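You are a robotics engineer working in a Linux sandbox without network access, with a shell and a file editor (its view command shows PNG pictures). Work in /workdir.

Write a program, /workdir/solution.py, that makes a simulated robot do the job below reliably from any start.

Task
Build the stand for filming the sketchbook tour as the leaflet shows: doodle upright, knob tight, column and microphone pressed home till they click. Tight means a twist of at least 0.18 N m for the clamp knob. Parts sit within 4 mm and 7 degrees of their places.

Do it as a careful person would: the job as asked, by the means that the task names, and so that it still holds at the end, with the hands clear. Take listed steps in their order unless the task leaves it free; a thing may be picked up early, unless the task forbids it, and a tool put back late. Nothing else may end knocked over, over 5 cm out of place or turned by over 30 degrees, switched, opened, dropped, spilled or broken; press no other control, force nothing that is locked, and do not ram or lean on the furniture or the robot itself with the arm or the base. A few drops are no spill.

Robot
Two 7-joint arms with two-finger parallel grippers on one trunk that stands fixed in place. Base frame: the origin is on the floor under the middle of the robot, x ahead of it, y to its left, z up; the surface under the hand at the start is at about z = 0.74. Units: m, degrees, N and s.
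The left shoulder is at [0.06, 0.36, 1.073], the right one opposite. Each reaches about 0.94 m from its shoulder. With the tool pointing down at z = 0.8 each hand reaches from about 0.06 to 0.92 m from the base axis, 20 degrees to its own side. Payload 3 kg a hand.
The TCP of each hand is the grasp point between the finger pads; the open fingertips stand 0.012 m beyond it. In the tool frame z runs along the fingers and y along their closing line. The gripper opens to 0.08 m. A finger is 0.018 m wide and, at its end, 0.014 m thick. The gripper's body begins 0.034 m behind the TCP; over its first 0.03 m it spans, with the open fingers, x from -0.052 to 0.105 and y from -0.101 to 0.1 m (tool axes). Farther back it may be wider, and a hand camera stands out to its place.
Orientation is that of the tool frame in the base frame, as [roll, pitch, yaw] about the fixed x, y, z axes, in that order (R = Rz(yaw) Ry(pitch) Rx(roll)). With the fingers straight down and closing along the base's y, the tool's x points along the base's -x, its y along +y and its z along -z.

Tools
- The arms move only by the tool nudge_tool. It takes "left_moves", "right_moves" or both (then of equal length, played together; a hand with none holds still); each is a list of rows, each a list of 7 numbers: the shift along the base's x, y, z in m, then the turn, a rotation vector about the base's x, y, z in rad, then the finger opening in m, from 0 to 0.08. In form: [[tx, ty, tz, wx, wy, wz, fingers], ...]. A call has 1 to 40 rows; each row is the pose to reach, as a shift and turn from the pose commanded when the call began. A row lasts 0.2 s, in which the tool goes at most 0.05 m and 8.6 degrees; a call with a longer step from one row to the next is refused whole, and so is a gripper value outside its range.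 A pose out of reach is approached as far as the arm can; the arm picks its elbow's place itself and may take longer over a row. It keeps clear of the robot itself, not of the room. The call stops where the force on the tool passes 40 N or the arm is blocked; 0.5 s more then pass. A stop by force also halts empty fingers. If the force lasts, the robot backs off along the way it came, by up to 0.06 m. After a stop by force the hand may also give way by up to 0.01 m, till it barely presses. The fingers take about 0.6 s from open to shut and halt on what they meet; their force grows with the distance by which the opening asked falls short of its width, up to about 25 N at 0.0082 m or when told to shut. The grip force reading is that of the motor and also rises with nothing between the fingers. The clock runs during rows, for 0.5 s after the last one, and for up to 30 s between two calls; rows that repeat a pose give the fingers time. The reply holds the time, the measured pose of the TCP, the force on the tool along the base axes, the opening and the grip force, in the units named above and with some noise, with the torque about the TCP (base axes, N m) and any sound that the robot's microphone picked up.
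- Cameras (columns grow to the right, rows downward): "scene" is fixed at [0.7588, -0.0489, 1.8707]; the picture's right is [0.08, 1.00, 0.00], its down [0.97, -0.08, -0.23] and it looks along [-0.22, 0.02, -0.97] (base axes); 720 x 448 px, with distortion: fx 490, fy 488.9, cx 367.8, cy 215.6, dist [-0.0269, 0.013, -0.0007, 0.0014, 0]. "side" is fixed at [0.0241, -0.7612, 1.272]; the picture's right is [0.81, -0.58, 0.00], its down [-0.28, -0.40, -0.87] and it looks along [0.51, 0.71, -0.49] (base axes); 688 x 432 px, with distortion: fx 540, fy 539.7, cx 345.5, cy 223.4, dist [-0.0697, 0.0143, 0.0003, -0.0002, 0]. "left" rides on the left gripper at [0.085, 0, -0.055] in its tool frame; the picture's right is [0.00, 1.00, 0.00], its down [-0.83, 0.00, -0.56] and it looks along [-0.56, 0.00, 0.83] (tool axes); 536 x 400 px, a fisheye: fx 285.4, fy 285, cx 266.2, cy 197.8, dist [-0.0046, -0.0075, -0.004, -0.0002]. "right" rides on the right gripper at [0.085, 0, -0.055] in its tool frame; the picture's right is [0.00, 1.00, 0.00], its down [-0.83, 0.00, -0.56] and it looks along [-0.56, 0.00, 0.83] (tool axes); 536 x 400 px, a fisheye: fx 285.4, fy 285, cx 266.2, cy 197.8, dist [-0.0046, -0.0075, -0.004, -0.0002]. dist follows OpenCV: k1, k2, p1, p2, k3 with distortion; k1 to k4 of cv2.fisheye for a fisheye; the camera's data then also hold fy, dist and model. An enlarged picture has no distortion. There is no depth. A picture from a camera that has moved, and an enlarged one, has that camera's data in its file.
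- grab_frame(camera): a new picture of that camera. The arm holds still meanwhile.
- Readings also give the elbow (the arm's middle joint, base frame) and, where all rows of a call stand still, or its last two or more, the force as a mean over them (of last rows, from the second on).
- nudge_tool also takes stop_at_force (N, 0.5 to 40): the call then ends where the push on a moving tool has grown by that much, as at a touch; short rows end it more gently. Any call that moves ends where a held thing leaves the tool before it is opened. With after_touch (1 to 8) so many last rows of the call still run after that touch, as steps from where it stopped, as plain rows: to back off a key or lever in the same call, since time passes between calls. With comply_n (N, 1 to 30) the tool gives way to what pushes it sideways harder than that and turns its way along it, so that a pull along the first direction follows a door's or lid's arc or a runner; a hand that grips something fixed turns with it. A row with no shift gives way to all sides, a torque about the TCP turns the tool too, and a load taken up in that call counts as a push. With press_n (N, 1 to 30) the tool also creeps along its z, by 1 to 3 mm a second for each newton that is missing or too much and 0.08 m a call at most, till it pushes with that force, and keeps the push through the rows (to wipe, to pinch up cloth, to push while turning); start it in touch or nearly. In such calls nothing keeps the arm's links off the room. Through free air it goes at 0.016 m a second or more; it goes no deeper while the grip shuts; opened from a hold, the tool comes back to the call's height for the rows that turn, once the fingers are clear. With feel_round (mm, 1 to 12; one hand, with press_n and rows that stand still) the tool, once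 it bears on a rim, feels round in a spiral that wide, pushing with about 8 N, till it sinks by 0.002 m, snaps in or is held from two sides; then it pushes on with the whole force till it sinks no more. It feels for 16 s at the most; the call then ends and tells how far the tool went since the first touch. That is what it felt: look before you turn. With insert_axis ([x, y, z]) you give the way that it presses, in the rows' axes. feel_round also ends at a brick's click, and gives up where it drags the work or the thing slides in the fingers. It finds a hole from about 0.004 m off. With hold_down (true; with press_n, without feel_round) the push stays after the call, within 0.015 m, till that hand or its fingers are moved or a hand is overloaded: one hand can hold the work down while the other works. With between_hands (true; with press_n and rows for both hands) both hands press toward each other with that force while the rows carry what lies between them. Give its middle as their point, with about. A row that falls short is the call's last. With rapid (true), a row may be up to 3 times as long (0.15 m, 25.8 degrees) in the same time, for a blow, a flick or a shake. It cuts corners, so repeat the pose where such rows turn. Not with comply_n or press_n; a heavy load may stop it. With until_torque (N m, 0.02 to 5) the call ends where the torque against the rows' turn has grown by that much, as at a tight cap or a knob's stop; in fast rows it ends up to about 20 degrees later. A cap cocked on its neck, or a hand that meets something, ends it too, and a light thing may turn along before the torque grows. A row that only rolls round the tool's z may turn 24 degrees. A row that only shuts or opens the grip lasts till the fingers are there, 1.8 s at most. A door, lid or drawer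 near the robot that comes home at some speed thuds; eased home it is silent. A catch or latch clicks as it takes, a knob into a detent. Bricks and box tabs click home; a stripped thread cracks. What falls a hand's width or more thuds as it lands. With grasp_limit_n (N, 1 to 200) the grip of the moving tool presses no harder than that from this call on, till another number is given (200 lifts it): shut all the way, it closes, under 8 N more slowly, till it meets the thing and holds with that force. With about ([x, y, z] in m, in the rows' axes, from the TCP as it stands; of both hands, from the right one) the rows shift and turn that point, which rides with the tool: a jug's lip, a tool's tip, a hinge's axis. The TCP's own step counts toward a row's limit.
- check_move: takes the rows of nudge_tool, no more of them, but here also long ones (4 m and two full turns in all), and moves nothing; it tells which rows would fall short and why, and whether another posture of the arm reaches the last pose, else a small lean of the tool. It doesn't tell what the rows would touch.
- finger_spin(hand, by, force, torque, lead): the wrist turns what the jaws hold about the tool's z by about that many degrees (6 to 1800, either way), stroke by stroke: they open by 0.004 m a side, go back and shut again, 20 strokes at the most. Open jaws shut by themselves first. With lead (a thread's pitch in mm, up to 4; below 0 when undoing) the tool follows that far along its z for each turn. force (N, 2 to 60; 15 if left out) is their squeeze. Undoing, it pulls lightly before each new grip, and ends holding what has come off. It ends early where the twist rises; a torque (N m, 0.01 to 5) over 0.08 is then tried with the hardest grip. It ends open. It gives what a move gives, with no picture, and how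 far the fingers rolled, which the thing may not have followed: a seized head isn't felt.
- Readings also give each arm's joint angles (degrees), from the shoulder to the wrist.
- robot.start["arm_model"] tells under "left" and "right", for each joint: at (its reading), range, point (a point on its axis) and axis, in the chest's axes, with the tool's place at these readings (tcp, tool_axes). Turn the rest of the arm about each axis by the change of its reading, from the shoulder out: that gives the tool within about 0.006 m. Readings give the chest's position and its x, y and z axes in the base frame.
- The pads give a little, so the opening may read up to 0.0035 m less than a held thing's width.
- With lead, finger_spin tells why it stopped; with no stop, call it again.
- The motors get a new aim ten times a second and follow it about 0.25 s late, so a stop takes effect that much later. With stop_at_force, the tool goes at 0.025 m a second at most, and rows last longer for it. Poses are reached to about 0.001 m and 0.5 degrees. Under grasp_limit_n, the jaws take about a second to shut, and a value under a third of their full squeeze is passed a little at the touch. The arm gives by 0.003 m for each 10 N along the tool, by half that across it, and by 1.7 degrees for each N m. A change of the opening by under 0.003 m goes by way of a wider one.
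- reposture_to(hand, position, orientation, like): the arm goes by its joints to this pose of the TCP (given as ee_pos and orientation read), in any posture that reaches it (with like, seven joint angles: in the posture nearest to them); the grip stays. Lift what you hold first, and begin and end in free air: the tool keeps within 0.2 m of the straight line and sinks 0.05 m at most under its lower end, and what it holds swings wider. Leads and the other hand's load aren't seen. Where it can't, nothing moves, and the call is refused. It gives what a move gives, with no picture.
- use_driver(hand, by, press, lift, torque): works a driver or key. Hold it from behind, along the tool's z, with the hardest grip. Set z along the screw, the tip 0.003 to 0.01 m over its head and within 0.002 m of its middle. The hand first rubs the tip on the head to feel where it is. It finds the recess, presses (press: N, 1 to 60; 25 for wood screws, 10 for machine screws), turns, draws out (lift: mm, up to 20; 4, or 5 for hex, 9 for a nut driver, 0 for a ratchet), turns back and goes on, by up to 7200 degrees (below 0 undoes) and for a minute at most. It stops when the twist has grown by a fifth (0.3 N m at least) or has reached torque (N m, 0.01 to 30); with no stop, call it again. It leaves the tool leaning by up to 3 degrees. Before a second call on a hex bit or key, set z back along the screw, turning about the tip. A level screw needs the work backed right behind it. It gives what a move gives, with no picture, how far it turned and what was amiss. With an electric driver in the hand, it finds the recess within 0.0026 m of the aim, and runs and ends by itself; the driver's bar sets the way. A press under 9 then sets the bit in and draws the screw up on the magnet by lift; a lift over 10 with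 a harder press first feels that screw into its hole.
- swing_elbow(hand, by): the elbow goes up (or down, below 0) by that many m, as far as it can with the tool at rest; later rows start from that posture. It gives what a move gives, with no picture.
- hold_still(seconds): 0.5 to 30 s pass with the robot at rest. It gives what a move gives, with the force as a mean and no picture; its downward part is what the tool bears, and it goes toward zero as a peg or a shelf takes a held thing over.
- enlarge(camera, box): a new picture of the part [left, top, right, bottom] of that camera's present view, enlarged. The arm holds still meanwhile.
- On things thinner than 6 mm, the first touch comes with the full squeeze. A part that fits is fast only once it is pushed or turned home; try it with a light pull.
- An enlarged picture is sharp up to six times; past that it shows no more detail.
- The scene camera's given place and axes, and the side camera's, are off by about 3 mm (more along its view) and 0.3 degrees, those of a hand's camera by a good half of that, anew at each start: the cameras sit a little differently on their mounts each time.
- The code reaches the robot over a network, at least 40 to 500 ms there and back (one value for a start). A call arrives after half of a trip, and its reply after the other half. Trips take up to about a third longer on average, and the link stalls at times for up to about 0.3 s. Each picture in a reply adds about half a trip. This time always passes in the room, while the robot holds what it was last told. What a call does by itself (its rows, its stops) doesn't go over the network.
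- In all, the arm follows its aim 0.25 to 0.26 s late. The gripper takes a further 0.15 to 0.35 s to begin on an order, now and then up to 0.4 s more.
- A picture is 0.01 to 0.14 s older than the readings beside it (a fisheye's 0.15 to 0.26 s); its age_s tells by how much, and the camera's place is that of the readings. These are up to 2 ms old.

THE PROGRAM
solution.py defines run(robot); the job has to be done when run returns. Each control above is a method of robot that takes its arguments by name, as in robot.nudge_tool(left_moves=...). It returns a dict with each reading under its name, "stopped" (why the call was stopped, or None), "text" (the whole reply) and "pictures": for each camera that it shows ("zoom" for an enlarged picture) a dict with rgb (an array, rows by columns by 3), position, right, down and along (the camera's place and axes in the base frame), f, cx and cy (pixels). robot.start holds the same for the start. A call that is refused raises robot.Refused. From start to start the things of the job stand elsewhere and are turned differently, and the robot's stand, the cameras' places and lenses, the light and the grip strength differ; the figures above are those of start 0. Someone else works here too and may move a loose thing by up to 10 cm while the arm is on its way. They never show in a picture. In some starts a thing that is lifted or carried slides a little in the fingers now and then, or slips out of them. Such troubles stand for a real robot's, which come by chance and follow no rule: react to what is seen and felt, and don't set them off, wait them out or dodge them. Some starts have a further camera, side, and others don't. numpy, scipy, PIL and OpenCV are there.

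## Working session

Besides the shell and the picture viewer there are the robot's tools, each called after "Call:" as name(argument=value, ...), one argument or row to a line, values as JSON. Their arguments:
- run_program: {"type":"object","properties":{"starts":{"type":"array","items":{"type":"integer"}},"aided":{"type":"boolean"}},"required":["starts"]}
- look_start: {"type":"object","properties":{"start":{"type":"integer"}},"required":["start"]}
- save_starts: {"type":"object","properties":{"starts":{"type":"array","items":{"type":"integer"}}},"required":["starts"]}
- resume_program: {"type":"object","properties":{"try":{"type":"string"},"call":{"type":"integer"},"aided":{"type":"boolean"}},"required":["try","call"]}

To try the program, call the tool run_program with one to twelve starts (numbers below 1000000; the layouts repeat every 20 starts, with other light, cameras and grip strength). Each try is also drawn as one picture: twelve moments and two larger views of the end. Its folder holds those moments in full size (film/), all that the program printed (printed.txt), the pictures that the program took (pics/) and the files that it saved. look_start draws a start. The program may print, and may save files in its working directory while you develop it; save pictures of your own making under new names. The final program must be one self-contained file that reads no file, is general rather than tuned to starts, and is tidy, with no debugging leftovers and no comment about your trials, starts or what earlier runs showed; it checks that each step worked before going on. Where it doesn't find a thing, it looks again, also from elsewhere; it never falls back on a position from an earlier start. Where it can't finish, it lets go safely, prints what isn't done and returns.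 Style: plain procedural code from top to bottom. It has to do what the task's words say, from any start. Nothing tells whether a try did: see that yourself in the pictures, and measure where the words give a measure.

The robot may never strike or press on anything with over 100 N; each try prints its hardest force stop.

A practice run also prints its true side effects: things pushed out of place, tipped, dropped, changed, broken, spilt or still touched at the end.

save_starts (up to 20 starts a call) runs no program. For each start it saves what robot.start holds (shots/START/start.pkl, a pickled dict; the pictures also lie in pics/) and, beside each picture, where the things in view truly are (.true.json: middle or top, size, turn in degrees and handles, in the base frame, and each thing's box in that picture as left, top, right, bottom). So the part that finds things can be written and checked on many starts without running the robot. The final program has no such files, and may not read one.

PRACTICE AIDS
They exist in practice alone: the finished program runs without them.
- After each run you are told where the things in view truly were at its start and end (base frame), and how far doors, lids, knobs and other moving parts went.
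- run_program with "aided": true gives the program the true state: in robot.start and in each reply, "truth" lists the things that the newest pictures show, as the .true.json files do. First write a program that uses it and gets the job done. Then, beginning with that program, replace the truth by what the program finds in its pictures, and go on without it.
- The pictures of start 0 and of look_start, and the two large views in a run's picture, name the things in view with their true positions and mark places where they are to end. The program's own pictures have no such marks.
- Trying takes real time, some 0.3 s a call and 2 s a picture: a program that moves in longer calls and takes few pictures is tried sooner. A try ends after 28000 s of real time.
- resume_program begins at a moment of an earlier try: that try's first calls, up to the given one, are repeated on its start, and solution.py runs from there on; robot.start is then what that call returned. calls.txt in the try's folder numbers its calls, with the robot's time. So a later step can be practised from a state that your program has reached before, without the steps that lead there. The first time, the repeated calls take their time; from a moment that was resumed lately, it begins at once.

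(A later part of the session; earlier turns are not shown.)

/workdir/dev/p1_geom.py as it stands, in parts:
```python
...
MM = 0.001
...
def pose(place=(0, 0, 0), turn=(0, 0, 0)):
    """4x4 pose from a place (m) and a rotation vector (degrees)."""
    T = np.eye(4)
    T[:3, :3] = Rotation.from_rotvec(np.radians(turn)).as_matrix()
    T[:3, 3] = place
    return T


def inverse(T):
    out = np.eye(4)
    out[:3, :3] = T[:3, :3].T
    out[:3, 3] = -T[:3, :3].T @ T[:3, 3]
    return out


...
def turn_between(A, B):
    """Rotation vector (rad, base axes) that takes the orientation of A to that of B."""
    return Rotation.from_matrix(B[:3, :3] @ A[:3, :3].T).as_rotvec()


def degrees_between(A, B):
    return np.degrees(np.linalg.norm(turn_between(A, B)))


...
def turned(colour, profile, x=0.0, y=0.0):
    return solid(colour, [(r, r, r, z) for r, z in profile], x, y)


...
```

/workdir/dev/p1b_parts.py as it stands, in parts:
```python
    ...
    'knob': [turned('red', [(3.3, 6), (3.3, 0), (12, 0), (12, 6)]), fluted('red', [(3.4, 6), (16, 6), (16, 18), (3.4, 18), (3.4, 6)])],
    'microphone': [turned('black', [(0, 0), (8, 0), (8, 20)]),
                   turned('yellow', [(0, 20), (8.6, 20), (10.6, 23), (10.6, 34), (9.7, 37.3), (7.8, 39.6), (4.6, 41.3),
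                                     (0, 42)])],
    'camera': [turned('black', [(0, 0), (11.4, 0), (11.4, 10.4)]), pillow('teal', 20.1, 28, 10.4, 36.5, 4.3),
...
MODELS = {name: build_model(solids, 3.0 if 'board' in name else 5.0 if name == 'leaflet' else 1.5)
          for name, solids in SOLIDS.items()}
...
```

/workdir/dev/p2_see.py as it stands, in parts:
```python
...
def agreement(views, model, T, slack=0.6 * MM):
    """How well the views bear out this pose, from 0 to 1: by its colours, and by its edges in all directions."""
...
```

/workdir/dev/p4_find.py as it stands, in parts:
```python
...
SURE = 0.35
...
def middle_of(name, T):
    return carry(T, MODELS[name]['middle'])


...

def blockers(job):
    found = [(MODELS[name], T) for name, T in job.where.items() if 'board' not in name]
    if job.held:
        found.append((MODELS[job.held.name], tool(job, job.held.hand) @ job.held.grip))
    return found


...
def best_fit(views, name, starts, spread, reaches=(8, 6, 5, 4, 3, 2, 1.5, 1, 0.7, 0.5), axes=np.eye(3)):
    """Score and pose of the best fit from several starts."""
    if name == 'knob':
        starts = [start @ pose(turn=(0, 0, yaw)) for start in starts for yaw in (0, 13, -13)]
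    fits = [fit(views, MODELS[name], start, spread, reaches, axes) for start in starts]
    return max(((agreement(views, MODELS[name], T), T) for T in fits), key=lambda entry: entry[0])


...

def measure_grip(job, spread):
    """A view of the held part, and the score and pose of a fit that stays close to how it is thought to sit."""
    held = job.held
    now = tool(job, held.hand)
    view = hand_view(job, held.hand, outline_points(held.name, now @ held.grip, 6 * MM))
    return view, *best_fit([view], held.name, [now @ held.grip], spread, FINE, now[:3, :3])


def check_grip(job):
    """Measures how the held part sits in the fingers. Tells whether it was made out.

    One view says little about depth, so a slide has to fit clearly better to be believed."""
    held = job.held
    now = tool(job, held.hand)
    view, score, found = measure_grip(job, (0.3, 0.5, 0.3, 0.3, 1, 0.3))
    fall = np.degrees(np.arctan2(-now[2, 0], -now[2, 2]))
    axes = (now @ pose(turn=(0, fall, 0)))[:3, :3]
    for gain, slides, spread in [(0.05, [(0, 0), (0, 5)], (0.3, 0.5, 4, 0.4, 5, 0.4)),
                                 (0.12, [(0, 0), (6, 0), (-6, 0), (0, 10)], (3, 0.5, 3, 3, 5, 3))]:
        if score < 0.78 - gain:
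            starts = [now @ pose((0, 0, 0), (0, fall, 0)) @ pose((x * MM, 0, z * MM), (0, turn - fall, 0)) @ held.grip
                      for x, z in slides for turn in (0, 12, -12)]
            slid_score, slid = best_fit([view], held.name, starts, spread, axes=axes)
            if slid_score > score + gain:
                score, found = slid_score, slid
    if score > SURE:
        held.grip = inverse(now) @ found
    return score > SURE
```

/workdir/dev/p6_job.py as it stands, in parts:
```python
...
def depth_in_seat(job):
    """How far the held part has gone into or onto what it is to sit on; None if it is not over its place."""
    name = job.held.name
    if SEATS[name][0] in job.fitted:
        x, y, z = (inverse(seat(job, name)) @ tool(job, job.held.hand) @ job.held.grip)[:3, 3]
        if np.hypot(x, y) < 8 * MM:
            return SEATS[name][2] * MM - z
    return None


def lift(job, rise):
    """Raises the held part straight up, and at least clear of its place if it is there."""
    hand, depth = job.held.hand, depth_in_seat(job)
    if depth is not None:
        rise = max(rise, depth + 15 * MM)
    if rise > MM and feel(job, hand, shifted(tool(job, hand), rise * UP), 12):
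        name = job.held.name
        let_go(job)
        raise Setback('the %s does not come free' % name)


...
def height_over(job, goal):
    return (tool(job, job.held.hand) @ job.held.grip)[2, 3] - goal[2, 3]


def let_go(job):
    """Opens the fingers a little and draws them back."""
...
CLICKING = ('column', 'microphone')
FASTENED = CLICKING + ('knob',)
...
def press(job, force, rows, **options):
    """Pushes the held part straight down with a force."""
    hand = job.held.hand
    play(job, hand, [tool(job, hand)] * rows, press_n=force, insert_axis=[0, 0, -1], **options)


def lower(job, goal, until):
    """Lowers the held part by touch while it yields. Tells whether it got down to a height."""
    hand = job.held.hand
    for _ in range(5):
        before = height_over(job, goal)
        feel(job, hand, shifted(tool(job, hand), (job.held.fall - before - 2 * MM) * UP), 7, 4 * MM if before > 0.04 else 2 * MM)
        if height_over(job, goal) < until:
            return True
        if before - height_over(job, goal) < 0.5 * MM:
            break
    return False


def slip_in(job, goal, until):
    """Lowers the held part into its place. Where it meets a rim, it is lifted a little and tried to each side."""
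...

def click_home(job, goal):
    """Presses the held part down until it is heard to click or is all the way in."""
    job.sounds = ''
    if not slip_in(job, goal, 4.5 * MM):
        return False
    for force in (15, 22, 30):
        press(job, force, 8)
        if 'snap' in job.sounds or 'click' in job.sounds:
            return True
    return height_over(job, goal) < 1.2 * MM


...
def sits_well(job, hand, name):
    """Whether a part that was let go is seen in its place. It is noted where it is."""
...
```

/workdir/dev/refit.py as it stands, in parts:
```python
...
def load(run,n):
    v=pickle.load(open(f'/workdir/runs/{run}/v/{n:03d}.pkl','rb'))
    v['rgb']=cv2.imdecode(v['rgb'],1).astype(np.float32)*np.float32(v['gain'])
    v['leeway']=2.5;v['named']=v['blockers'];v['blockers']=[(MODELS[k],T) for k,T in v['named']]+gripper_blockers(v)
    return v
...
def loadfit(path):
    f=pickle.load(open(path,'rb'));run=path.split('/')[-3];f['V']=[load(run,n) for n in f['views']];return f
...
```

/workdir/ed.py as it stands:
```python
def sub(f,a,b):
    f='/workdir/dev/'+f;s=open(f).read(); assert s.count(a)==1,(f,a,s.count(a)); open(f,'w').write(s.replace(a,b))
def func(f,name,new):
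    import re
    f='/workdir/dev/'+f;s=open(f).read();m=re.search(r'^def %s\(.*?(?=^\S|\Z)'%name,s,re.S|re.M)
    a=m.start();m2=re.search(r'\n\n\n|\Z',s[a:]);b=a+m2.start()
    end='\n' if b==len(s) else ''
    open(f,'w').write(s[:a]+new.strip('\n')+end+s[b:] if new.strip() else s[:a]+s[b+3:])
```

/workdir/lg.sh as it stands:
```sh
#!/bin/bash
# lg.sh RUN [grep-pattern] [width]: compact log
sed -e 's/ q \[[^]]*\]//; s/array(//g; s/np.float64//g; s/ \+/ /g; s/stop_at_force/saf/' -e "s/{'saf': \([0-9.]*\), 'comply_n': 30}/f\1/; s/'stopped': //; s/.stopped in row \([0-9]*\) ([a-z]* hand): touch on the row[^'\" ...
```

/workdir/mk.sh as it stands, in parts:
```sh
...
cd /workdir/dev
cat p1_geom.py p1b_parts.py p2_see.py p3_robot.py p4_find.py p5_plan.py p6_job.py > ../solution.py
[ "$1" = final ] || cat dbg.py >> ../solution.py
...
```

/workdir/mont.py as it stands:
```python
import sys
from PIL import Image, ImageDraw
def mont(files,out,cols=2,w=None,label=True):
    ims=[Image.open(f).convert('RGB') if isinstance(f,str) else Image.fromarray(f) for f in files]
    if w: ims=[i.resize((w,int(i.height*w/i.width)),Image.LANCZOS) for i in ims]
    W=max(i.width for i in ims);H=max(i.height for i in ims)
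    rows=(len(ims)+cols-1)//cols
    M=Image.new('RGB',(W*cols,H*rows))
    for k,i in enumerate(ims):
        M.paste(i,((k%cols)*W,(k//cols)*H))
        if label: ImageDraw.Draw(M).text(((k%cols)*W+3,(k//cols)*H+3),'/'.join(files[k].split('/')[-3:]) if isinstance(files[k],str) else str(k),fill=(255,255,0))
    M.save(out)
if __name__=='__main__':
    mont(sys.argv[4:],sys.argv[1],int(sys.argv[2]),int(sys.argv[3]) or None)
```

```bash
cd /workdir; cp -r dev /tmp/dev_bak_6; PYTHONPATH=. python3 - <<'E'
from ed import *
sub('p1b_parts.py',"""    'microphone': [turned('black', [(0, 0), (8, 0), (8, 20)]),
                   turned('yellow', [(0, 20), (8.6, 20), (10.6, 23), (10.6, 34), (9.7, 37.3), (7.8, 39.6), (4.6, 41.3),
                                     (0, 42)])],""","""    'microphone': [turned('black', [(0, 0), (8, 0), (8, 9), (7.8, 9), (7.9, 20.2)]),
                   turned('yellow', [(0, 20.2), (8.8, 20.2), (10.5, 23.2), (10.5, 34.6), (9.7, 37.3), (7.7, 39.6),
                                     (4.6, 41.3), (0, 42)])],""")
func('p4_find.py','check_grip','''
def check_grip(job):
    """Measures how the held part sits in the fingers. Tells whether it was made out.

    One view says little about depth, so a slide has to fit clearly better to be believed, and a wide turn better still."""
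    held = job.held
    now = tool(job, held.hand)
    view, score, found = measure_grip(job, (0.3, 0.5, 0.3, 0.3, 1, 0.3))
    fall = np.degrees(np.arctan2(-now[2, 0], -now[2, 2]))
    hanging, merit = now @ pose(turn=(0, fall, 0)), score
    for doubt, slides, spread in [(0.04, [(0, 0), (0, 5)], (0.3, 0.5, 4, 0.4, 5, 0.4)),
                                  (0.13, [(0, 0), (6, 0), (-6, 0), (0, 10)], (3, 0.5, 3, 3, 5, 3))]:
        for (x, z), turn in product(slides, (0, 12, -12)) if merit < 0.77 - doubt else ():
            start = hanging @ pose((x * MM, 0, z * MM), (0, turn - fall, 0)) @ held.grip
            slid_score, slid = best_fit([view], held.name, [start], spread, axes=hanging[:3, :3])
            slid_merit = slid_score - doubt - min(0.2, (degrees_between(slid, now @ held.grip) / 40) ** 2)
            if slid_merit > merit:
                merit, score, found = slid_merit, slid_score, slid
    if score > SURE:
        held.grip = inverse(now) @ found
    return score > SURE
''')
E
cat > dev/t_grip.py <<'E'
exec(open('/workdir/dev/t_state.py').read())
import os
cur={}
def tool(job,hand): return cur['v']['tool']
def hand_view(job,hand,points): return cur['v']
for p in sorted(glob.glob('/workdir/runs/%s/v/*_measure_grip_*.fit'%sys.argv[1])):
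    f=pickle.load(open(p,'rb'))
    if tuple(f['spread'])!=(0.3,0.5,0.3,0.3,1,0.3): continue
    old=p.replace('measure_grip','check_grip')
    if not os.path.exists(old) and f['name']!='microphone': continue
    f=loadfit(p);v=f['V'][0];cur['v']=v;name=f['name']
    v['blockers']=[b for b in v['blockers'] if b[0] is not MODELS[name]]
    S=f['starts'][0] if name!='knob' else f['starts'][0]
    job=SimpleNamespace(held=SimpleNamespace(name=name,hand='left',grip=inverse(v['tool'])@S))
    s0=measure_grip(job,(0.3, 0.5, 0.3, 0.3, 1, 0.3))[1]
    ok=check_grip(job);T=v['tool']@job.held.grip;ax=v['tool'][:3,:3]
    d=lambda T:(ax.T@(middle_of(name,T)-middle_of(name,S))/MM,ax.T@np.degrees(turn_between(S,T)))
    o=pickle.load(open(old,'rb')) if os.path.exists(old) else None
    print(p.split('/')[-3],p.split('/')[-1][:3],name[:6],'s0 %.2f(%.2f)'%(s0,f['score']),'new %.2f'%agreement([v],MODELS[name],T),ok,*[x.round(1) for x in d(T)],*(['| old %.2f'%o['score'],*[x.round(1) for x in d(o['T'])]] if o else []),flush=True)
E
(OMP_NUM_THREADS=1 python3 dev/t_grip.py '022_*' > /tmp/g22.txt 2>&1 &  OMP_NUM_THREADS=1 python3 dev/t_grip.py '021_*' > /tmp/g21.txt 2>&1; wait); wc -l /tmp/g2*.txt; cat /tmp/g21.txt /tmp/g22.txt | sed 's/ \+/ /g; s/\[ /[/g; s/ \]/]/g' | cut -c1-170 | awk '$3=="microp" || 1' | head -120
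```

```text
   55 /tmp/g21.txt
   54 /tmp/g22.txt
  109 total
021_start43 083 batter s0 0.70(0.70) new 0.70 True [-0.2 0.5 -0.3] [0. -0.4 -0.] | old 0.70 [-0. 0.3 -2.2] [0. -3. 0.2]
021_start43 162 column s0 0.67(0.67) new 0.74 True [-0.5 0.6 -0.3] [0.1 -2.7 -0.] | old 0.73 [-0.5 0.6 -0.3] [0.1 -2.7 -0.]
021_start43 285 ring l s0 0.31(0.31) new 0.36 True [0. 0.7 -0.1] [0.2 -0.4 1.1] | old 0.42 [1. 1. -0.7] [0.5 -0.3 1.5]
021_start43 346 arm s0 0.63(0.63) new 0.63 True [0.3 0.5 0.2] [0. -0. 0.] | old 0.66 [0.7 0.5 0.] [0.2 0. 0.1]
021_start43 399 knob s0 0.68(0.69) new 0.68 True [-0. -0. -0.] [0. 0.1 0.] | old 0.70 [0. -0. -0.] [0. 0.2 0.]
021_start43 426 microp s0 0.81(0.80) new 0.81 True [0. 0.4 -0.] [-0. 0. 0.]
021_start46 095 rest s0 0.62(0.63) new 0.62 True [-0.4 0.2 -0.1] [0. 0.1 0.] | old 0.64 [-0.4 0.2 -0.1] [0.2 0.1 0.1]
021_start46 118 book s0 0.55(0.57) new 0.55 True [-0.1 0.1 -0.3] [0. -0.2 -0.] | old 0.50 [-0.2 -0.1 -1.9] [-0.6 -3.5 0.2]
021_start46 201 ring l s0 0.54(0.54) new 0.54 True [-0.1 0. -0.2] [0. 0. -0.] | old 0.55 [0. -0. -0.4] [0. -0.1 0.]
021_start46 256 arm s0 0.63(0.63) new 0.63 True [-0.2 -0.1 -0.2] [0. 0.1 -0.] | old 0.63 [-0.2 -0.1 -0.4] [0. 0.2 -0.]
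021_start46 281 knob s0 0.45(0.47) new 0.62 True [-1.8 0.2 0.8] [0.4 -0.2 -3.6] | old 0.63 [-1.9 0.2 0.9] [0.5 -0.4 -3.5]
021_start46 370 microp s0 0.82(0.81) new 0.82 True [-0.2 0.1 -0.2] [-0. -0.1 -0.]
021_start48 117 book s0 0.71(0.72) new 0.71 True [-0.1 -0.1 -0.2] [-0.1 -0.1 0.] | old 0.71 [-0. -0.1 -0.2] [-0.1 -0.2 0.]
021_start48 238 ring l s0 0.58(0.60) new 0.58 True [0.1 -0.2 0.2] [0. -0.2 -0.1] | old 0.59 [0.1 -0.1 0.2] [0.1 -0.3 -0.2]
021_start48 290 arm s0 0.63(0.63) new 0.63 True [0.4 -0.1 0.2] [-0. 0.1 0.] | old 0.67 [0.8 -0.1 0.] [-0.2 0.2 0.]
021_start48 322 knob s0 0.64(0.64) new 0.64 True [0.1 0.4 0.1] [0. -0.1 0.] | old 0.66 [-0.5 0.4 0.6] [0.5 -0.5 0.2]
021_start48 344 knob s0 0.64(0.65) new 0.64 True [-0. 0.1 0.1] [0. 0.1 0.] | old 0.67 [-0.4 0. 0.4] [0.4 0.1 1.1]
021_start48 372 microp s0 0.75(0.75) new 0.75 True [-0.1 -0. -0.1] [0. -0.2 0.]
021_start51 093 rest s0 0.73(0.73) new 0.73 True [0.2 0.4 0.1] [-0.1 0.1 -0.] | old 0.73 [0.2 0.4 0.1] [-0.1 0.1 -0.]
021_start51 117 book s0 0.65(0.65) new 0.65 True [0.1 0.1 0.] [-0. -0.1 -0.] | old 0.62 [-0.2 0.2 -1.6] [-2.3 -3.8 -1.4]
021_start51 147 column s0 0.66(0.66) new 0.71 True [-0.5 0.2 -0.3] [0.1 -0.2 -0.2] | old 0.72 [-0.5 0.2 -0.3] [0.1 -0.2 -0.2]
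021_start51 176 long s s0 0.67(0.68) new 0.67 True [-0.4 0.3 -0.5] [0. 0.2 0.] | old 0.67 [0.1 0.4 -1.] [0.1 -0. 0.1]
021_start51 201 ring l s0 0.57(0.57) new 0.57 True [-0. 0. 0.] [0. -0.1 0.] | old 0.58 [-0.1 0. 0.2] [0.1 -0.1 0.]
021_start51 259 arm s0 0.51(0.51) new 0.51 True [-0.4 1.1 -0.4] [0. 0. 0.1] | old 0.60 [-0.9 1.1 -0.4] [0. 0.2 0.2]
021_start51 282 knob s0 0.63(0.64) new 0.63 True [0.1 0.1 0.2] [0. 0.1 0.] | old 0.66 [-0.6 0. 0.8] [0.4 -0.2 1.1]
021_start51 312 microp s0 0.78(0.73) new 0.78 True [-0.1 0.4 -0.1] [0. -0. 0.]
021_start52 130 book s0 0.59(0.59) new 0.59 True [0. -0.2 0.] [0. 0.1 0.] | old 0.59 [0.1 -0.2 -0.] [0.4 0.3 0.1]
021_start52 217 ring l s0 0.58(0.58) new 0.58 True [0.1 -0.1 -0.1] [-0. -0.4 0.] | old 0.62 [0.7 0. -0.7] [-0.1 -0.3 -0.1]
021_start52 273 arm s0 0.62(0.62) new 0.62 True [0. -0.4 -0.2] [0. 0. 0.1] | old 0.65 [0.3 -0.4 -0.5] [-0.1 0.3 0.1]
021_start52 299 knob s0 0.60(0.61) new 0.60 True [-0.1 0.4 -0.1] [0. 0.2 0.] | old 0.65 [-0.7 0.2 0.2] [0.6 -0.2 1.6]
021_start52 328 microp s0 0.84(0.83) new 0.84 True [-0.2 -0. -0.2] [0. -0. -0.]
021_start53 122 book s0 0.68(0.66) new 0.68 True [0. -0. -0.] [0. 0. 0.] | old 0.56 [-0.5 -0. -2.1] [0. -5.2 -0.]
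021_start53 153 column s0 0.72(0.72) new 0.72 True [-0.2 0. -0.1] [-0.1 -0.2 0.1] | old 0.71 [-0.4 0.1 -0.3] [-0.1 -2.6 0.1]
021_start53 208 ring l s0 0.52(0.52) new 0.52 True [0.1 0.2 0.] [0.1 -0. 0.2] | old 0.53 [0.2 0.2 0.1] [0.3 0.1 0.3]
021_start53 242 short s0 0.72(0.72) new 0.89 True [2.5 -0.6 -0.7] [0. -0.1 -0.1] | old 0.90 [2.5 -0.6 -0.7] [0. -0.1 -0.1]
021_start53 268 arm s0 0.59(0.60) new 0.59 True [0.3 0.6 0.2] [0. -0. 0.1] | old 0.66 [0.9 0.6 -0.2] [0.1 0.1 0.2]
021_start53 298 knob s0 0.63(0.64) new 0.63 True [0.1 0.1 0.1] [-0. -0. 0.] | old 0.64 [-0. 0.1 0.2] [-0.2 0.5 0.2]
021_start53 327 microp s0 0.86(0.83) new 0.86 True [-0. -0. -0.] [-0. -0.1 0.]
021_start54 069 batter s0 0.63(0.63) new 0.83 True [-0.1 0.2 -1.2] [0. 0.1 0.1] | old 0.83 [-0.1 0.2 -1.2] [0. 0. 0.1]
021_start54 094 rest s0 0.66(0.66) new 0.66 True [0.2 -0.2 0.1] [-0.1 0. -0.] | old 0.68 [0.7 -0.2 -0.3] [-0.3 0.2 -0.1]
021_start54 116 book s0 0.54(0.54) new 0.54 True [0. -0.1 -0.] [0. -0.4 -0.] | old 0.56 [0.1 0.1 -0.2] [0.9 -0.7 -0.]
021_start54 176 long s s0 0.61(0.61) new 0.86 True [0.9 0.1 1.] [0.5 0.1 0.1] | old 0.85 [0.9 0.1 1.] [0.5 0.1 0.1]
021_start54 202 ring l s0 0.55(0.56) new 0.55 True [-0.2 -0.1 -0.2] [0. 0.1 -0.1] | old 0.58 [-0.3 -0. -0.5] [-0.1 -0.3 -0.2]
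021_start54 259 arm s0 0.57(0.57) new 0.57 True [0.2 0.4 0.] [-0. 0.1 0.] | old 0.63 [0.8 0.5 -0.6] [-0.4 0.5 0.1]
021_start54 282 knob s0 0.65(0.66) new 0.65 True [0.1 -0.2 0.1] [-0. 0.1 -0.] | old 0.67 [-0.5 -0.2 0.6] [-0.1 -0.7 -0.4]
021_start54 309 microp s0 0.84(0.79) new 0.84 True [0. -0.3 0.1] [-0. -0.2 0.]
021_start55 077 batter s0 0.59(0.59) new 0.77 True [-2.5 0.4 2.7] [-0. -1. 0.] | old 0.77 [-2.5 0.4 2.7] [-0. -1. 0.]
021_start55 101 rest s0 0.64(0.65) new 0.64 True [-0. 0. -0.1] [0.1 0.1 -0.] | old 0.65 [0. 0. -0.2] [0.2 0.1 -0.]
021_start55 130 book s0 0.68(0.68) new 0.68 True [0. 0.1 0.1] [-0. 0. -0.] | old 0.68 [0. 0.1 0.3] [0. 0.3 -0.]
021_start55 161 column s0 0.58(0.58) new 0.72 True [0.5 -0.9 0.3] [-0.3 -2.2 0.3] | old 0.72 [0.5 -0.9 0.8] [-0.2 -2.2 0.3]
021_start55 232 ring l s0 0.46(0.47) new 0.46 True [-0.2 0.1 -0.3] [0.2 -0.2 0.1] | old 0.49 [0.1 0.1 -0.6] [0.4 0. 0.1]
021_start55 257 short s0 0.69(0.69) new 0.77 True [0.1 -0.3 -0.9] [-0. -1.5 -0.] | old 0.77 [0.1 -0.3 -0.9] [-0. -1.5 -0.]
021_start55 283 arm s0 0.58(0.58) new 0.58 True [0.1 -0. -0.1] [0. 0.1 0.1] | old 0.64 [0.6 -0. -0.7] [0. 0.4 0.1]
021_start55 309 knob s0 0.61(0.61) new 0.61 True [0. 0.1 0.1] [0. 0. 0.] | old 0.61 [0.2 0.1 0.] [0.3 0.1 0.3]
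021_start55 339 microp s0 0.76(0.74) new 0.76 True [-0.1 0.1 -0.1] [0. 0. -0.]
022_start56 088 rest s0 0.51(0.51) new 0.51 True [0.1 -0.4 0.] [0. -0.5 -0.] | old 0.53 [0.2 -0.4 -0.] [-0.2 -0.4 -0.]
022_start56 114 book s0 0.67(0.67) new 0.67 True [0.1 0.4 0.1] [-0.1 0. -0.] | old 0.67 [0. 0.4 0.2] [-0.1 0. -0.]
022_start56 147 column s0 0.70(0.70) new 0.77 True [-0.5 -0.5 -0.3] [-0.1 -0. 0.1] | old 0.76 [-0.5 -0.5 -0.3] [-0.1 -0. 0.1]
022_start56 175 long s s0 0.69(0.69) new 0.69 True [0.1 0.4 0.1] [0.1 0.1 0.1] | old 0.70 [0.1 0.4 -0.] [0.1 0.2 0.1]
022_start56 201 ring l s0 0.53(0.53) new 0.57 True [-0.2 -0.2 -0.8] [0. -0.7 -0.1] | old 0.56 [-0. -0.1 -0.6] [0.1 -0.3 -0.2]
022_start56 294 arm s0 0.61(0.61) new 0.61 True [-0.3 0.5 -0.2] [-0. -0.2 0.1] | old 0.62 [-0.7 0.5 -0.1] [-0.1 -0.2 0.1]
022_start56 319 knob s0 0.61(0.62) new 0.61 True [0.1 0.2 0.1] [0. -0.1 0.] | old 0.62 [0.4 0.2 -0.] [0.9 -0.4 1.3]
022_start56 346 microp s0 0.79(0.74) new 0.79 True [0. -0.3 0.1] [0. -0.3 -0.]
022_start56 374 camera s0 0.70(0.71) new 0.70 True [-0.3 0.7 -0.3] [0.1 0.3 -0.] | old 0.71 [-0.2 0.7 -0.5] [0.1 0. -0.]
022_start57 077 batter s0 0.61(0.60) new 0.82 True [-2.4 -0.2 1.1] [0. -2.1 0.1] | old 0.83 [-2.4 -0.2 1.1] [0. -2.1 0.1]
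022_start57 126 book s0 0.54(0.55) new 0.54 True [-0.1 0.2 -0.1] [0. -0.2 0.] | old 0.55 [-0.3 0.3 -0.1] [0.7 -0.4 0.]
022_start57 160 column s0 0.68(0.68) new 0.73 True [-0.3 -0.1 0.4] [-0. -2.9 0.] | old 0.74 [-0.3 -0. 0.4] [-0. -2.9 0.1]
022_start57 210 ring l s0 0.48(0.49) new 0.48 True [-0.2 -0.3 -0.2] [0. 0.2 -0.1] | old 0.51 [0. 0. -1.2] [0.3 -0.7 -0.3]
022_start57 264 microp s0 0.68(0.60) new 0.76 True [-2.3 0.1 0.7] [0. -1.2 -0.] | old 0.75 [-0.1 0. -0.8] [0.1 -2.8 0.]
022_start57 286 arm s0 0.51(0.51) new 0.55 True [-0.4 -0.1 -1.2] [-0. 0. 0.] | old 0.63 [-1.1 -0.1 -0.7] [-0. -0.2 0.]
022_start57 313 knob s0 0.54(0.55) new 0.54 True [0.2 0.3 0.2] [0. -0.3 0.] | old 0.60 [-0.4 0.3 0.8] [1.8 -1.1 -0.2]
022_start57 352 microp s0 0.75(0.67) new 0.75 True [0.1 0.1 0.1] [0. -0.3 0.] | old 0.81 [-0. 0.1 0.6] [0. -2.2 0.]
022_start58 118 book s0 0.62(0.63) new 0.62 True [-0.1 0.1 -0.3] [0. -0.8 -0.1] | old 0.66 [-0.2 0.1 -0.9] [0.1 -2. -0.1]
022_start58 150 column s0 0.72(0.72) new 0.77 True [-0.5 -0.1 -0.3] [0.1 0.4 -0.1] | old 0.78 [-0.6 -0.1 -0.3] [0.1 0.4 -0.1]
022_start58 174 long s s0 0.49(0.49) new 0.72 True [2.7 -0.3 -2.5] [-0. -0.3 -0.1] | old 0.72 [2.7 -0.2 -2.4] [-0. -0.3 -0.1]
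022_start58 232 ring l s0 0.45(0.46) new 0.45 True [-0.1 0.1 -0.1] [0.3 0. 0.2] | old 0.52 [0.3 0.3 -0.2] [0.6 0.2 0.4]
022_start58 280 arm s0 0.61(0.61) new 0.61 True [-0.2 0.3 0.] [-0. 0.3 0.] | old 0.62 [-0.4 0.3 0.2] [-0. 0.2 0.]
022_start58 305 knob s0 0.65(0.66) new 0.65 True [0.1 0. 0.2] [0. 0. -0.] | old 0.67 [-0.6 0.1 0.8] [-0. -0.2 -0.6]
022_start58 334 microp s0 0.36(0.34) new 0.79 True [0. 0. 2.5] [0. -0.5 0.] | old 0.75 [-0. 0. 2.6] [0. -0.5 -0.]
022_start60 104 rest s0 0.52(0.53) new 0.76 True [0.7 -0.5 3.4] [0.1 0.4 -0.2] | old 0.76 [0.7 -0.5 3.4] [0.1 0.4 -0.2]
022_start60 128 book s0 0.46(0.46) new 0.67 True [-0. -0.2 -2.] [0.2 -1. -0.2] | old 0.67 [0. -0.2 -2.] [0.2 -1. -0.2]
022_start60 208 column s0 0.63(0.63) new 0.63 True [0.1 0.2 0.] [0. -0.5 0.1] | old 0.74 [0.6 0.1 -0.5] [1. -0.4 0.2]
022_start60 246 column s0 0.55(0.55) new 0.73 True [-1.3 -0.6 0.2] [-0.1 -1.7 0.] | old 0.74 [-1.3 -0.6 0.2] [-0.1 -1.7 0.]
022_start60 316 ring l s0 0.48(0.48) new 0.48 True [-0.2 0.1 -0.1] [0.1 -0. 0.1] | old 0.49 [-0.2 0.1 -0.] [0.2 -0. 0.2]
022_start60 370 arm s0 0.38(0.38) new 0.60 True [0.2 -0.7 3.3] [0. -4.7 -0.1] | old 0.61 [0.4 -0.7 3.2] [0.1 -4.6 -0.1]
022_start60 394 knob s0 0.66(0.67) new 0.66 True [0. 0.1 0.] [0. -0. 0.] | old 0.69 [-1.2 0. 0.9] [0. -2.1 0.]
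022_start60 423 microp s0 0.85(0.82) new 0.85 True [-0. 0.2 0.] [-0. -0.3 0.]
022_start63 072 batter s0 0.65(0.65) new 0.72 True [-2.5 0.1 0.9] [0. -4.3 -0.] | old 0.73 [-2.5 0.1 0.9] [0. -4.3 -0.]
022_start63 124 book s0 0.61(0.62) new 0.61 True [-0.2 -0.2 -0.3] [0. -0.8 -0.] | old 0.62 [-0.2 -0.2 -0.7] [-0.5 -1.2 -0.3]
022_start63 206 long s s0 0.61(0.61) new 0.80 True [-0.6 0.3 -1.1] [0.3 0.2 0.5] | old 0.80 [-0.6 0.3 -1.1] [0.3 0.2 0.5]
022_start63 265 ring l s0 0.52(0.53) new 0.52 True [-0.2 -0.3 -0.1] [0. 0. -0.1] | old 0.54 [-0.4 -0.1 -0.] [-0.2 -0. -0.3]
022_start63 293 short s0 0.38(0.38) new 0.91 True [2.5 0.7 2.4] [0. 5.2 0.1] | old 0.91 [2.5 0.7 2.4] [0. 5.2 0.1]
022_start63 324 arm s0 0.22(0.21) new 0.56 True [0.3 0.7 4.4] [-0. 1.1 0.1] | old 0.61 [0.9 0.7 3.8] [-0. 1.3 0.2]
022_start63 347 knob s0 0.63(0.64) new 0.63 True [0.1 -0. 0.2] [0. 0.1 -0.] | old 0.67 [-0.4 -0. 0.7] [0.2 0.2 -1.9]
022_start63 380 microp s0 0.77(0.67) new 0.77 True [0.1 0. 0.1] [0. -0.2 0.] | old 0.77 [-2.3 0. -0.] [0. -17.7 0.]
022_start63 383 microp s0 0.63(0.77) new 0.69 True [0.3 -0. -0.7] [0. -1.6 0.]
022_start66 090 rest s0 0.69(0.69) new 0.69 True [0.4 -0. -0.1] [-0. 0. -0.] | old 0.71 [0.5 -0. -0.2] [-0. 0.1 -0.]
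022_start66 116 book s0 0.66(0.66) new 0.66 True [-0.1 -0. -0.1] [-0. -0.1 0.] | old 0.66 [-0.1 -0. -0.1] [-0. -0.1 0.]
022_start66 218 long s s0 0.67(0.67) new 0.71 True [-1. -0. 1.] [-0. -0.2 0.] | old 0.71 [-1. -0. 1.] [-0. -0.2 0.]
022_start66 242 ring l s0 0.50(0.51) new 0.50 True [-0.2 0. -0.2] [-0. -0. -0.] | old 0.52 [-0.3 -0. -0.5] [-0.4 -0.4 -0.]
022_start66 292 arm s0 0.62(0.63) new 0.62 True [-0.1 0.2 0.] [-0. -0.1 0.] | old 0.64 [-0.1 0.2 0.1] [-0.4 -0.1 0.1]
022_start66 316 knob s0 0.52(0.51) new 0.52 True [0. -0.1 0.] [0. 0.1 -0.] | old 0.62 [-1. -0.2 0.8] [-0.2 -2.1 -4.2]
022_start66 342 microp s0 0.84(0.81) new 0.84 True [-0.1 -0.1 -0.2] [0. -0.1 -0.]
022_start70 136 microp s0 0.81(0.76) new 0.81 True [-0. 0.1 0.] [-0. -0.2 0.]
022_start70 218 ring l s0 0.56(0.55) new 0.56 True [0.2 0.3 0.1] [0. -0.7 0.1] | old 0.58 [0.8 0.2 -0.3] [0.2 -0.8 0.3]
022_start70 269 arm s0 0.64(0.64) new 0.64 True [-0.2 0.1 -0.2] [-0.1 -0.1 0.1] | old 0.64 [-0.2 0.1 -0.3] [-0.4 0. 0.1]
022_start70 295 knob s0 0.59(0.59) new 0.59 True [-0.2 -0.1 -0.2] [-0.1 0.1 -13.] | old 0.63 [-1.1 -0. 0.2] [-0.2 0.4 -15.1]
022_start70 298 knob s0 0.57(0.58) new 0.57 True [-0. -0. 0.] [0. 0. -0.] | old 0.62 [-0.8 0.1 0.6] [0.1 0.2 -1.9]
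022_start70 326 microp s0 0.85(0.82) new 0.85 True [-0.1 -0.2 -0.1] [0. -0.1 -0.]
```

```bash
cd /workdir; for r in runs/018* runs/019* runs/02[12]*; do echo -n "${r#runs/} "; ./lg.sh ${r#runs/} . 400 | awk '/^=====/{p=$2} /press_n|heard/{s=""; if (match($0,/press_n.: [0-9]+/)) s=substr($0,RSTART+10,RLENGTH-10); h=""; if (match($0,/heard.: .[^}]*/)) h=substr($0,RSTART+9,14); printf "%s:%s(%s) ", substr(p,1,4), s, h}'; echo; done | sed "s/'[^)]*)/)/g" | cut -c1-220; grep -h -o "'heard': '[^']*'" runs/02*/log.txt | sort | uniq -c
```

```text
018_start28 colu:(snap) colu:15() micr:(snap) micr:15() 
018_start30 batt:10() colu:15(snap) micr:(snap) micr:15() 
018_start34 colu:(snap) colu:15() micr:(snap) micr:15() 
018_start35 colu:15(snap) micr:(snap) micr:15() 
018_start38 colu:15(snap) long:10() micr:(snap) micr:15() 
018_start40 colu:15(snap) micr:(snap) micr:15() 
018_start41 colu:(snap) colu:15() micr:(snap) micr:15() 
018_start42 colu:(snap) colu:15() micr:(snap) micr:15() 
019_start43 
019_start44 colu:(snap) colu:15() micr:(snap) micr:15() 
019_start45 colu:(snap) colu:15() micr:(snap) micr:15() 
019_start46 colu:(snap) colu:15() 
019_start47 colu:(snap) colu:15() micr:(snap) micr:15() 
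019_start48 colu:(snap) colu:15() 
019_start49 colu:(snap) colu:15() micr:(snap) micr:15() 
019_start50 colu:(snap) colu:15() micr:(snap) micr:15() 
021_start43 colu:(snap) colu:15() micr:(snap) micr:15() 
021_start46 colu:(snap) colu:15() shor:10() micr:(snap) micr:15() 
021_start48 colu:(snap) colu:15() micr:(snap) micr:15() 
021_start51 colu:(snap) colu:15() micr:(snap) micr:15() 
021_start52 colu:(snap) colu:15() micr:(snap) micr:15() 
021_start53 colu:15(snap) micr:(snap) micr:15() 
021_start54 colu:15(snap) micr:(snap) micr:15() 
021_start55 colu:15(snap) micr:(snap) micr:15() 
022_start56 colu:15(snap) micr:(snap) micr:15() 
022_start57 colu:(snap) colu:15() micr:(snap) micr:15() 
022_start58 colu:(snap) colu:15() micr:(snap) micr:15() 
022_start59 
022_start60 book:10() colu:(snap) colu:15() micr:(snap) micr:15() 
022_start63 colu:15(snap) micr:15() micr:22() micr:30() came:(thud, thud, th) 
022_start66 colu:15(snap) micr:(snap) micr:15() 
022_start70 colu:15(snap) micr:(snap) micr:15() 
     30 'heard': 'snap'
      1 'heard': 'thud, thud, thud, thud'
```

```bash
cd /workdir; PYTHONPATH=. python3 - <<'E'
from ed import *
sub('p6_job.py','''def lower(job, goal, until):
    """Lowers the held part by touch while it yields. Tells whether it got down to a height."""''','''def clicked(job):
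    return job.held.name in CLICKING and ('snap' in job.sounds or 'click' in job.sounds)


def lower(job, goal, until):
    """Lowers the held part by touch while it yields. Tells whether it got down to a height, or clicked."""''')
sub('p6_job.py','''        if height_over(job, goal) < until:
            return True
        if before''','''        if height_over(job, goal) < until or clicked(job):
            return True
        if before''')
func('p6_job.py','click_home','''
def click_home(job, goal, force):
    """Presses the held part down. Tells whether it clicked, or else bears a hard press just at its depth."""
    if not slip_in(job, goal, 4.5 * MM):
        return False
    for push in (force, 30):
        press(job, push, 8)
        if clicked(job) or abs(height_over(job, goal)) > 1.5 * MM:
            return clicked(job)
    return True
''')
sub('p6_job.py','''    name = job.held.name
    if name in CLICKING:
        return click_home(job, goal)''','''    name, job.sounds = job.held.name, ''
    if name in CLICKING:
        return click_home(job, goal, 15 + 7 * attempt)''')
sub('p6_job.py','''    let_go(job)
    if name not in FASTENED and not sits_well(job, hand, name):''','''    fast = name == 'knob' or clicked(job)
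    let_go(job)
    if not fast and not sits_well(job, hand, name):''')
E
for r in 022_start56 022_start66 022_start70 021_start53 021_start54; do ./lg.sh $r . 200 | grep -B3 -A2 "press_n': 15, } .*snap" | cut -c1-170; echo; done; cat /tmp/cams.py; python3 /tmp/cams.py | head -70
```

```text
 over [0.4 0.2 29.6] [-0. -0. 0.4]
 #152 t314.5 l 17 f7 [730.7 -46.3 833.9 -89.7 -60.4 -0.] F [-0.7, 0.7, 3.8] o 0.0158 
 over [0.5 -0. 0.7] [-0.1 0. 0.4]
 #153 t317.0 l 8 {'press_n': 15, } [730.3 -46.5 833.1 -89.9 -60.4 -0.1] F [-3.4, 1.0, 15.2] o 0.0158 {'heard': 'snap'}
 #154 t319.7 l 3 [730.3 -46.5 833.1 -89.9 -60.4 -0.1] F [0.1, 0.1, -0.6] o 0.0228 
 #155 t322.8 l 11 f6 [730. -11.5 852.3 -89.9 -60.4 -0.1] F [-0.1, -0.2, 0.7] o 0.0228 

 over [0.1 -0. 30.3] [-0.2 -0.2 -0.2]
 #151 t268.1 l 18 f7 [630. -46.6 849.7 -90.2 -60.7 -0.1] F [-0.6, 0.8, 3.3] o 0.0159 {'stops so far': '1, the hardest at 40 N'}
 over [0.6 -0. 0.2] [-0.2 -0.2 -0.2]
 #152 t270.4 l 8 {'press_n': 15, } [630. -46.9 849.1 -90.2 -60.7 0.1] F [-3.0, 1.2, 14.2] o 0.0159 {'heard': 'snap', 'stops so far': '1, the hardest at 40 N'}
 #153 t272.4 l 3 [630. -46.8 849.1 -90.2 -60.7 0.1] F [-0.1, -0.7, -0.7] o 0.023 {'stops so far': '1, the hardest at 40 N'}
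 #154 t275.3 l 11 f6 [629.9 -12.3 868.2 -90.2 -60.7 0.1] F [-0.3, 0.1, -0.3] o 0.023 {'stops so far': '1, the hardest at 40 N'}

 over [0.2 0.1 30.2] [-0.2 0. -0.1]
 #168 t325.9 l 18 f7 [579.8 -97. 851.3 -90.1 -59.9 0.1] F [0.6, 1.0, 1.0] o 0.0157 {T18, 'stopped in row 18 (left hand)': "touch on the row's line, as far along as the to
 over [0. 0.6 1.5] [-0.1 -0. -0.1]
 #169 t328.2 l 8 {'press_n': 15, } [580.2 -96.5 849.9 -90.1 -60.1 0.1] F [-3.9, 1.9, 13.5] o 0.0157 {'heard': 'snap'}
 #170 t330.2 l 3 [580.1 -96.5 849.9 -90.2 -60.1 0.2] F [-0.5, 0.1, 0.0] o 0.0227 
 #171 t333.1 l 11 f6 [580.6 -61.6 869.5 -90.2 -60.1 0.2] F [0.4, -0.1, -0.4] o 0.0227 

 over [0.2 -0.1 30.1] [-0. -0.1 0.2]
 #156 t298.6 l 18 f7 [680.8 103.1 849.5 -89.9 -59.8 0.2] F [-1.4, 1.1, 5.4] o 0.0157 
 over [0.5 0.1 0.9] [-0.1 -0. 0.1]
 #157 t300.9 l 8 {'press_n': 15, } [680.3 103.7 848.4 -90.2 -59.8 0.2] F [-2.2, 1.4, 13.2] o 0.0157 {'heard': 'snap'}
 #158 t303.0 l 3 [680.2 103.7 848.4 -90.1 -59.8 0.1] F [-0.6, 0.1, 0.2] o 0.023 
 #159 t305.8 l 11 f6 [680.5 138.7 867.7 -90.1 -59.8 0.1] F [0.2, -0.2, -0.4] o 0.023 

 over [0.1 0.2 30.5] [0.2 -0.2 0.2]
 #153 t277.8 l 18 f7 [630.1 -47.4 849.1 -90. -60.5 -0.1] F [-1.1, 0.3, 3.7] o 0.0157 
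 over [0.3 0.1 0.7] [0.2 -0.2 0.2]
 #154 t279.9 l 8 {'press_n': 15, } [630.1 -47.2 848.1 -90. -60.5 -0.1] F [-2.6, 0.9, 14.2] o 0.0157 {'heard': 'snap'}
 #155 t281.9 l 3 [630.1 -47.2 848.1 -90. -60.5 -0.1] F [0.1, 0.5, -0.1] o 0.0227 
 #156 t284.7 l 11 f6 [630.1 -12.8 867.9 -90. -60.5 -0.1] F [-0.1, -0.7, 0.7] o 0.0227 

import json,glob,re,numpy as np
seen={}
for f in glob.glob('/workdir/runs/*/pics/000_scene.json')+glob.glob('/workdir/shots/*/pics/000_scene.json'):
    if '020_' in f or re.search(r'runs/0(0\d|1[0-5])_',f): continue
    s=int(re.search(r'(?:start|shots/)(\d+)',f).group(1));seen[s]=json.load(open(f))
import sys
for s,j in sorted(seen.items()):
    p=np.array(j['position']);a=np.array(j['along']);hit=p+a*(0.74-p[2])/a[2]
    if s>=int(sys.argv[1]): print(s,p.round(2).tolist(),hit[:2].round(2).tolist(),round(j['f']),end=' | ')Traceback (most recent call last):
  File "/tmp/cams.py", line 9, in <module>
    if s>=int(sys.argv[1]): print(s,p.round(2).tolist(),hit[:2].round(2).tolist(),round(j['f']),end=' | ')
              ~~~~~~~~^^^
IndexError: list index out of range
```

```bash
cd /workdir; ls runs/022_start59 runs/022_start59/pics | head -40; python3 mont.py /tmp/m.png 2 900 runs/022_start59/pics/000_scene.png $(ls runs/022_start59/v/*_scene.jpg | head -1)
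```

```text
runs/022_start59:
calls.txt
film
film.png
log.txt
pics
printed.txt
solution.py
state_196_setback.pkl
state_208_setback.pkl
state_217_setback.pkl
state_226_setback.pkl
state_235_setback.pkl
v

runs/022_start59/pics:
000_left.json
000_left.png
000_right.json
000_right.png
000_scene.json
000_scene.png
000_side.json
000_side.png
010_zoom.json
010_zoom.png
011_zoom.json
011_zoom.png
012_zoom.json
012_zoom.png
013_zoom.json
013_zoom.png
014_zoom.json
014_zoom.png
015_zoom.json
015_zoom.png
016_zoom.json
016_zoom.png
017_zoom.json
017_zoom.png
```

View /tmp/m.png

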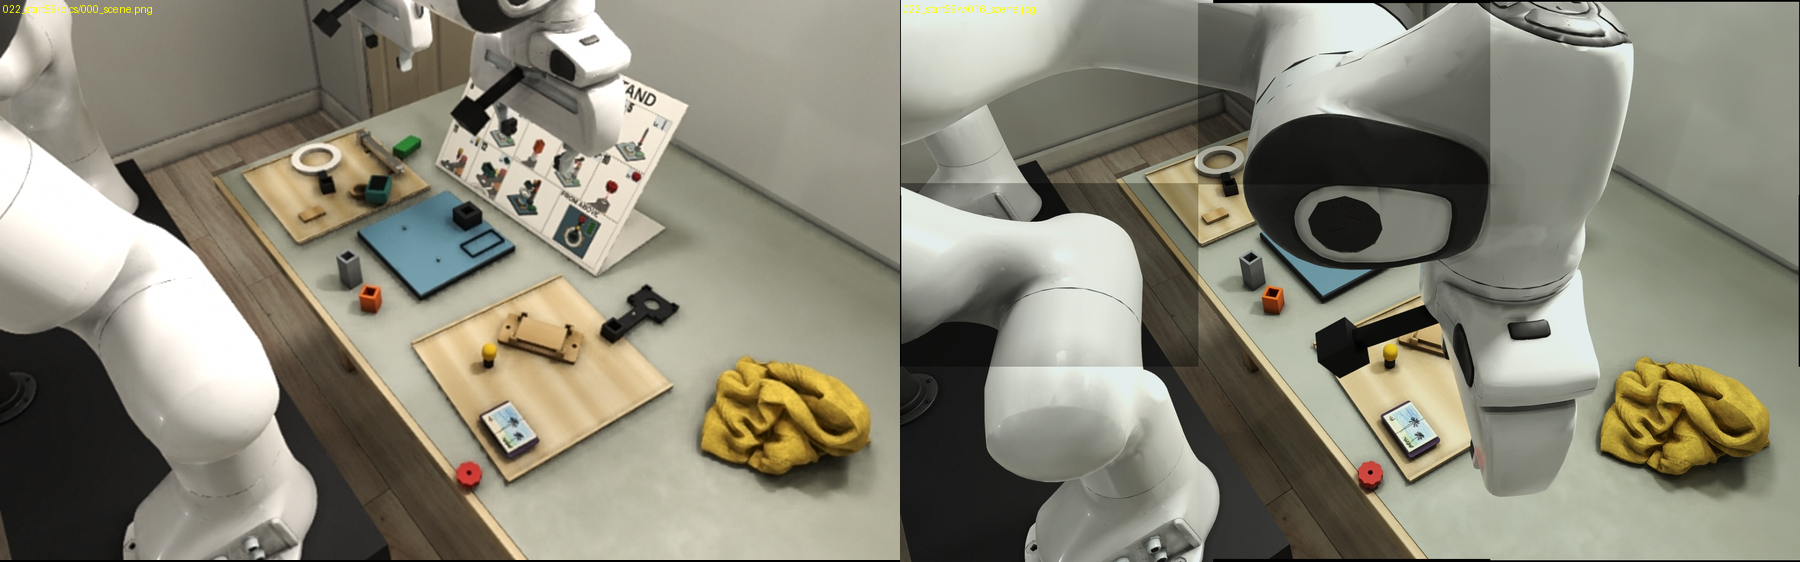

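```bash
cd /workdir; python3 /tmp/cams.py 0 | tr '|' '\n' | awk '{gsub(/[\[\],]/,""); print}' | sort -k4 -n | head -24; cat runs/022_start59/pics/000_scene.json | tr -d ' \n'
```

```text
 
 59 0.05 -0.79 1.49 0.51 -0.18 506 
 9 0.24 -0.05 1.75 0.57 -0.02 493 
 2 0.9 -0.07 1.78 0.54 0.04 500 
 203 0.19 0.1 1.79 0.64 0.04 573 
 215 0.64 0.3 1.79 0.57 0.09 465 
 35 0.68 -0.15 1.79 0.6 0.08 393 
 70 0.01 -0.12 1.79 0.52 -0.12 602 
 15 0.73 0.01 1.8 0.49 0.04 440 
 16 0.96 -0.15 1.8 0.6 -0.07 438 
 209 0.43 -0.12 1.8 0.6 -0.1 398 
 216 0.41 -0.37 1.8 0.7 -0.08 491 
 222 0.86 0.09 1.8 0.51 -0.01 526 
 224 0.25 0.21 1.8 0.42 -0.06 495 
 226 0.1 -0.08 1.8 0.46 -0.09 526 
 236 0.41 -0.38 1.8 0.68 -0.11 532 
 29 0.44 -0.1 1.8 0.6 -0.11 421 
 49 0.59 -0.14 1.8 0.6 -0.03 473 
 66 0.11 -0.02 1.8 0.46 -0.09 531 
 18 0.26 0.27 1.81 0.67 -0.04 513 
 220 0.16 -0.13 1.81 0.54 -0.03 512 
 230 0.64 0.1 1.81 0.35 -0.13 452 
 41 0.21 -0.04 1.81 0.62 -0.16 602 
 56 0.44 -0.36 1.81 0.71 -0.1 494 
{"position":[0.0515,-0.7876,1.4873],"right":[0.7978,-0.6029,0.0],"down":[-0.4207,-0.5567,-0.7163],"along":[0.4319,0.5715,-0.6978],"f":505.9,"cx":367.8,"cy":215.6,"fy":504.8,"dist":[-0.0269,0.013,-0.0007,0.0014,0],"model":"radial","age_s":0.116}
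```

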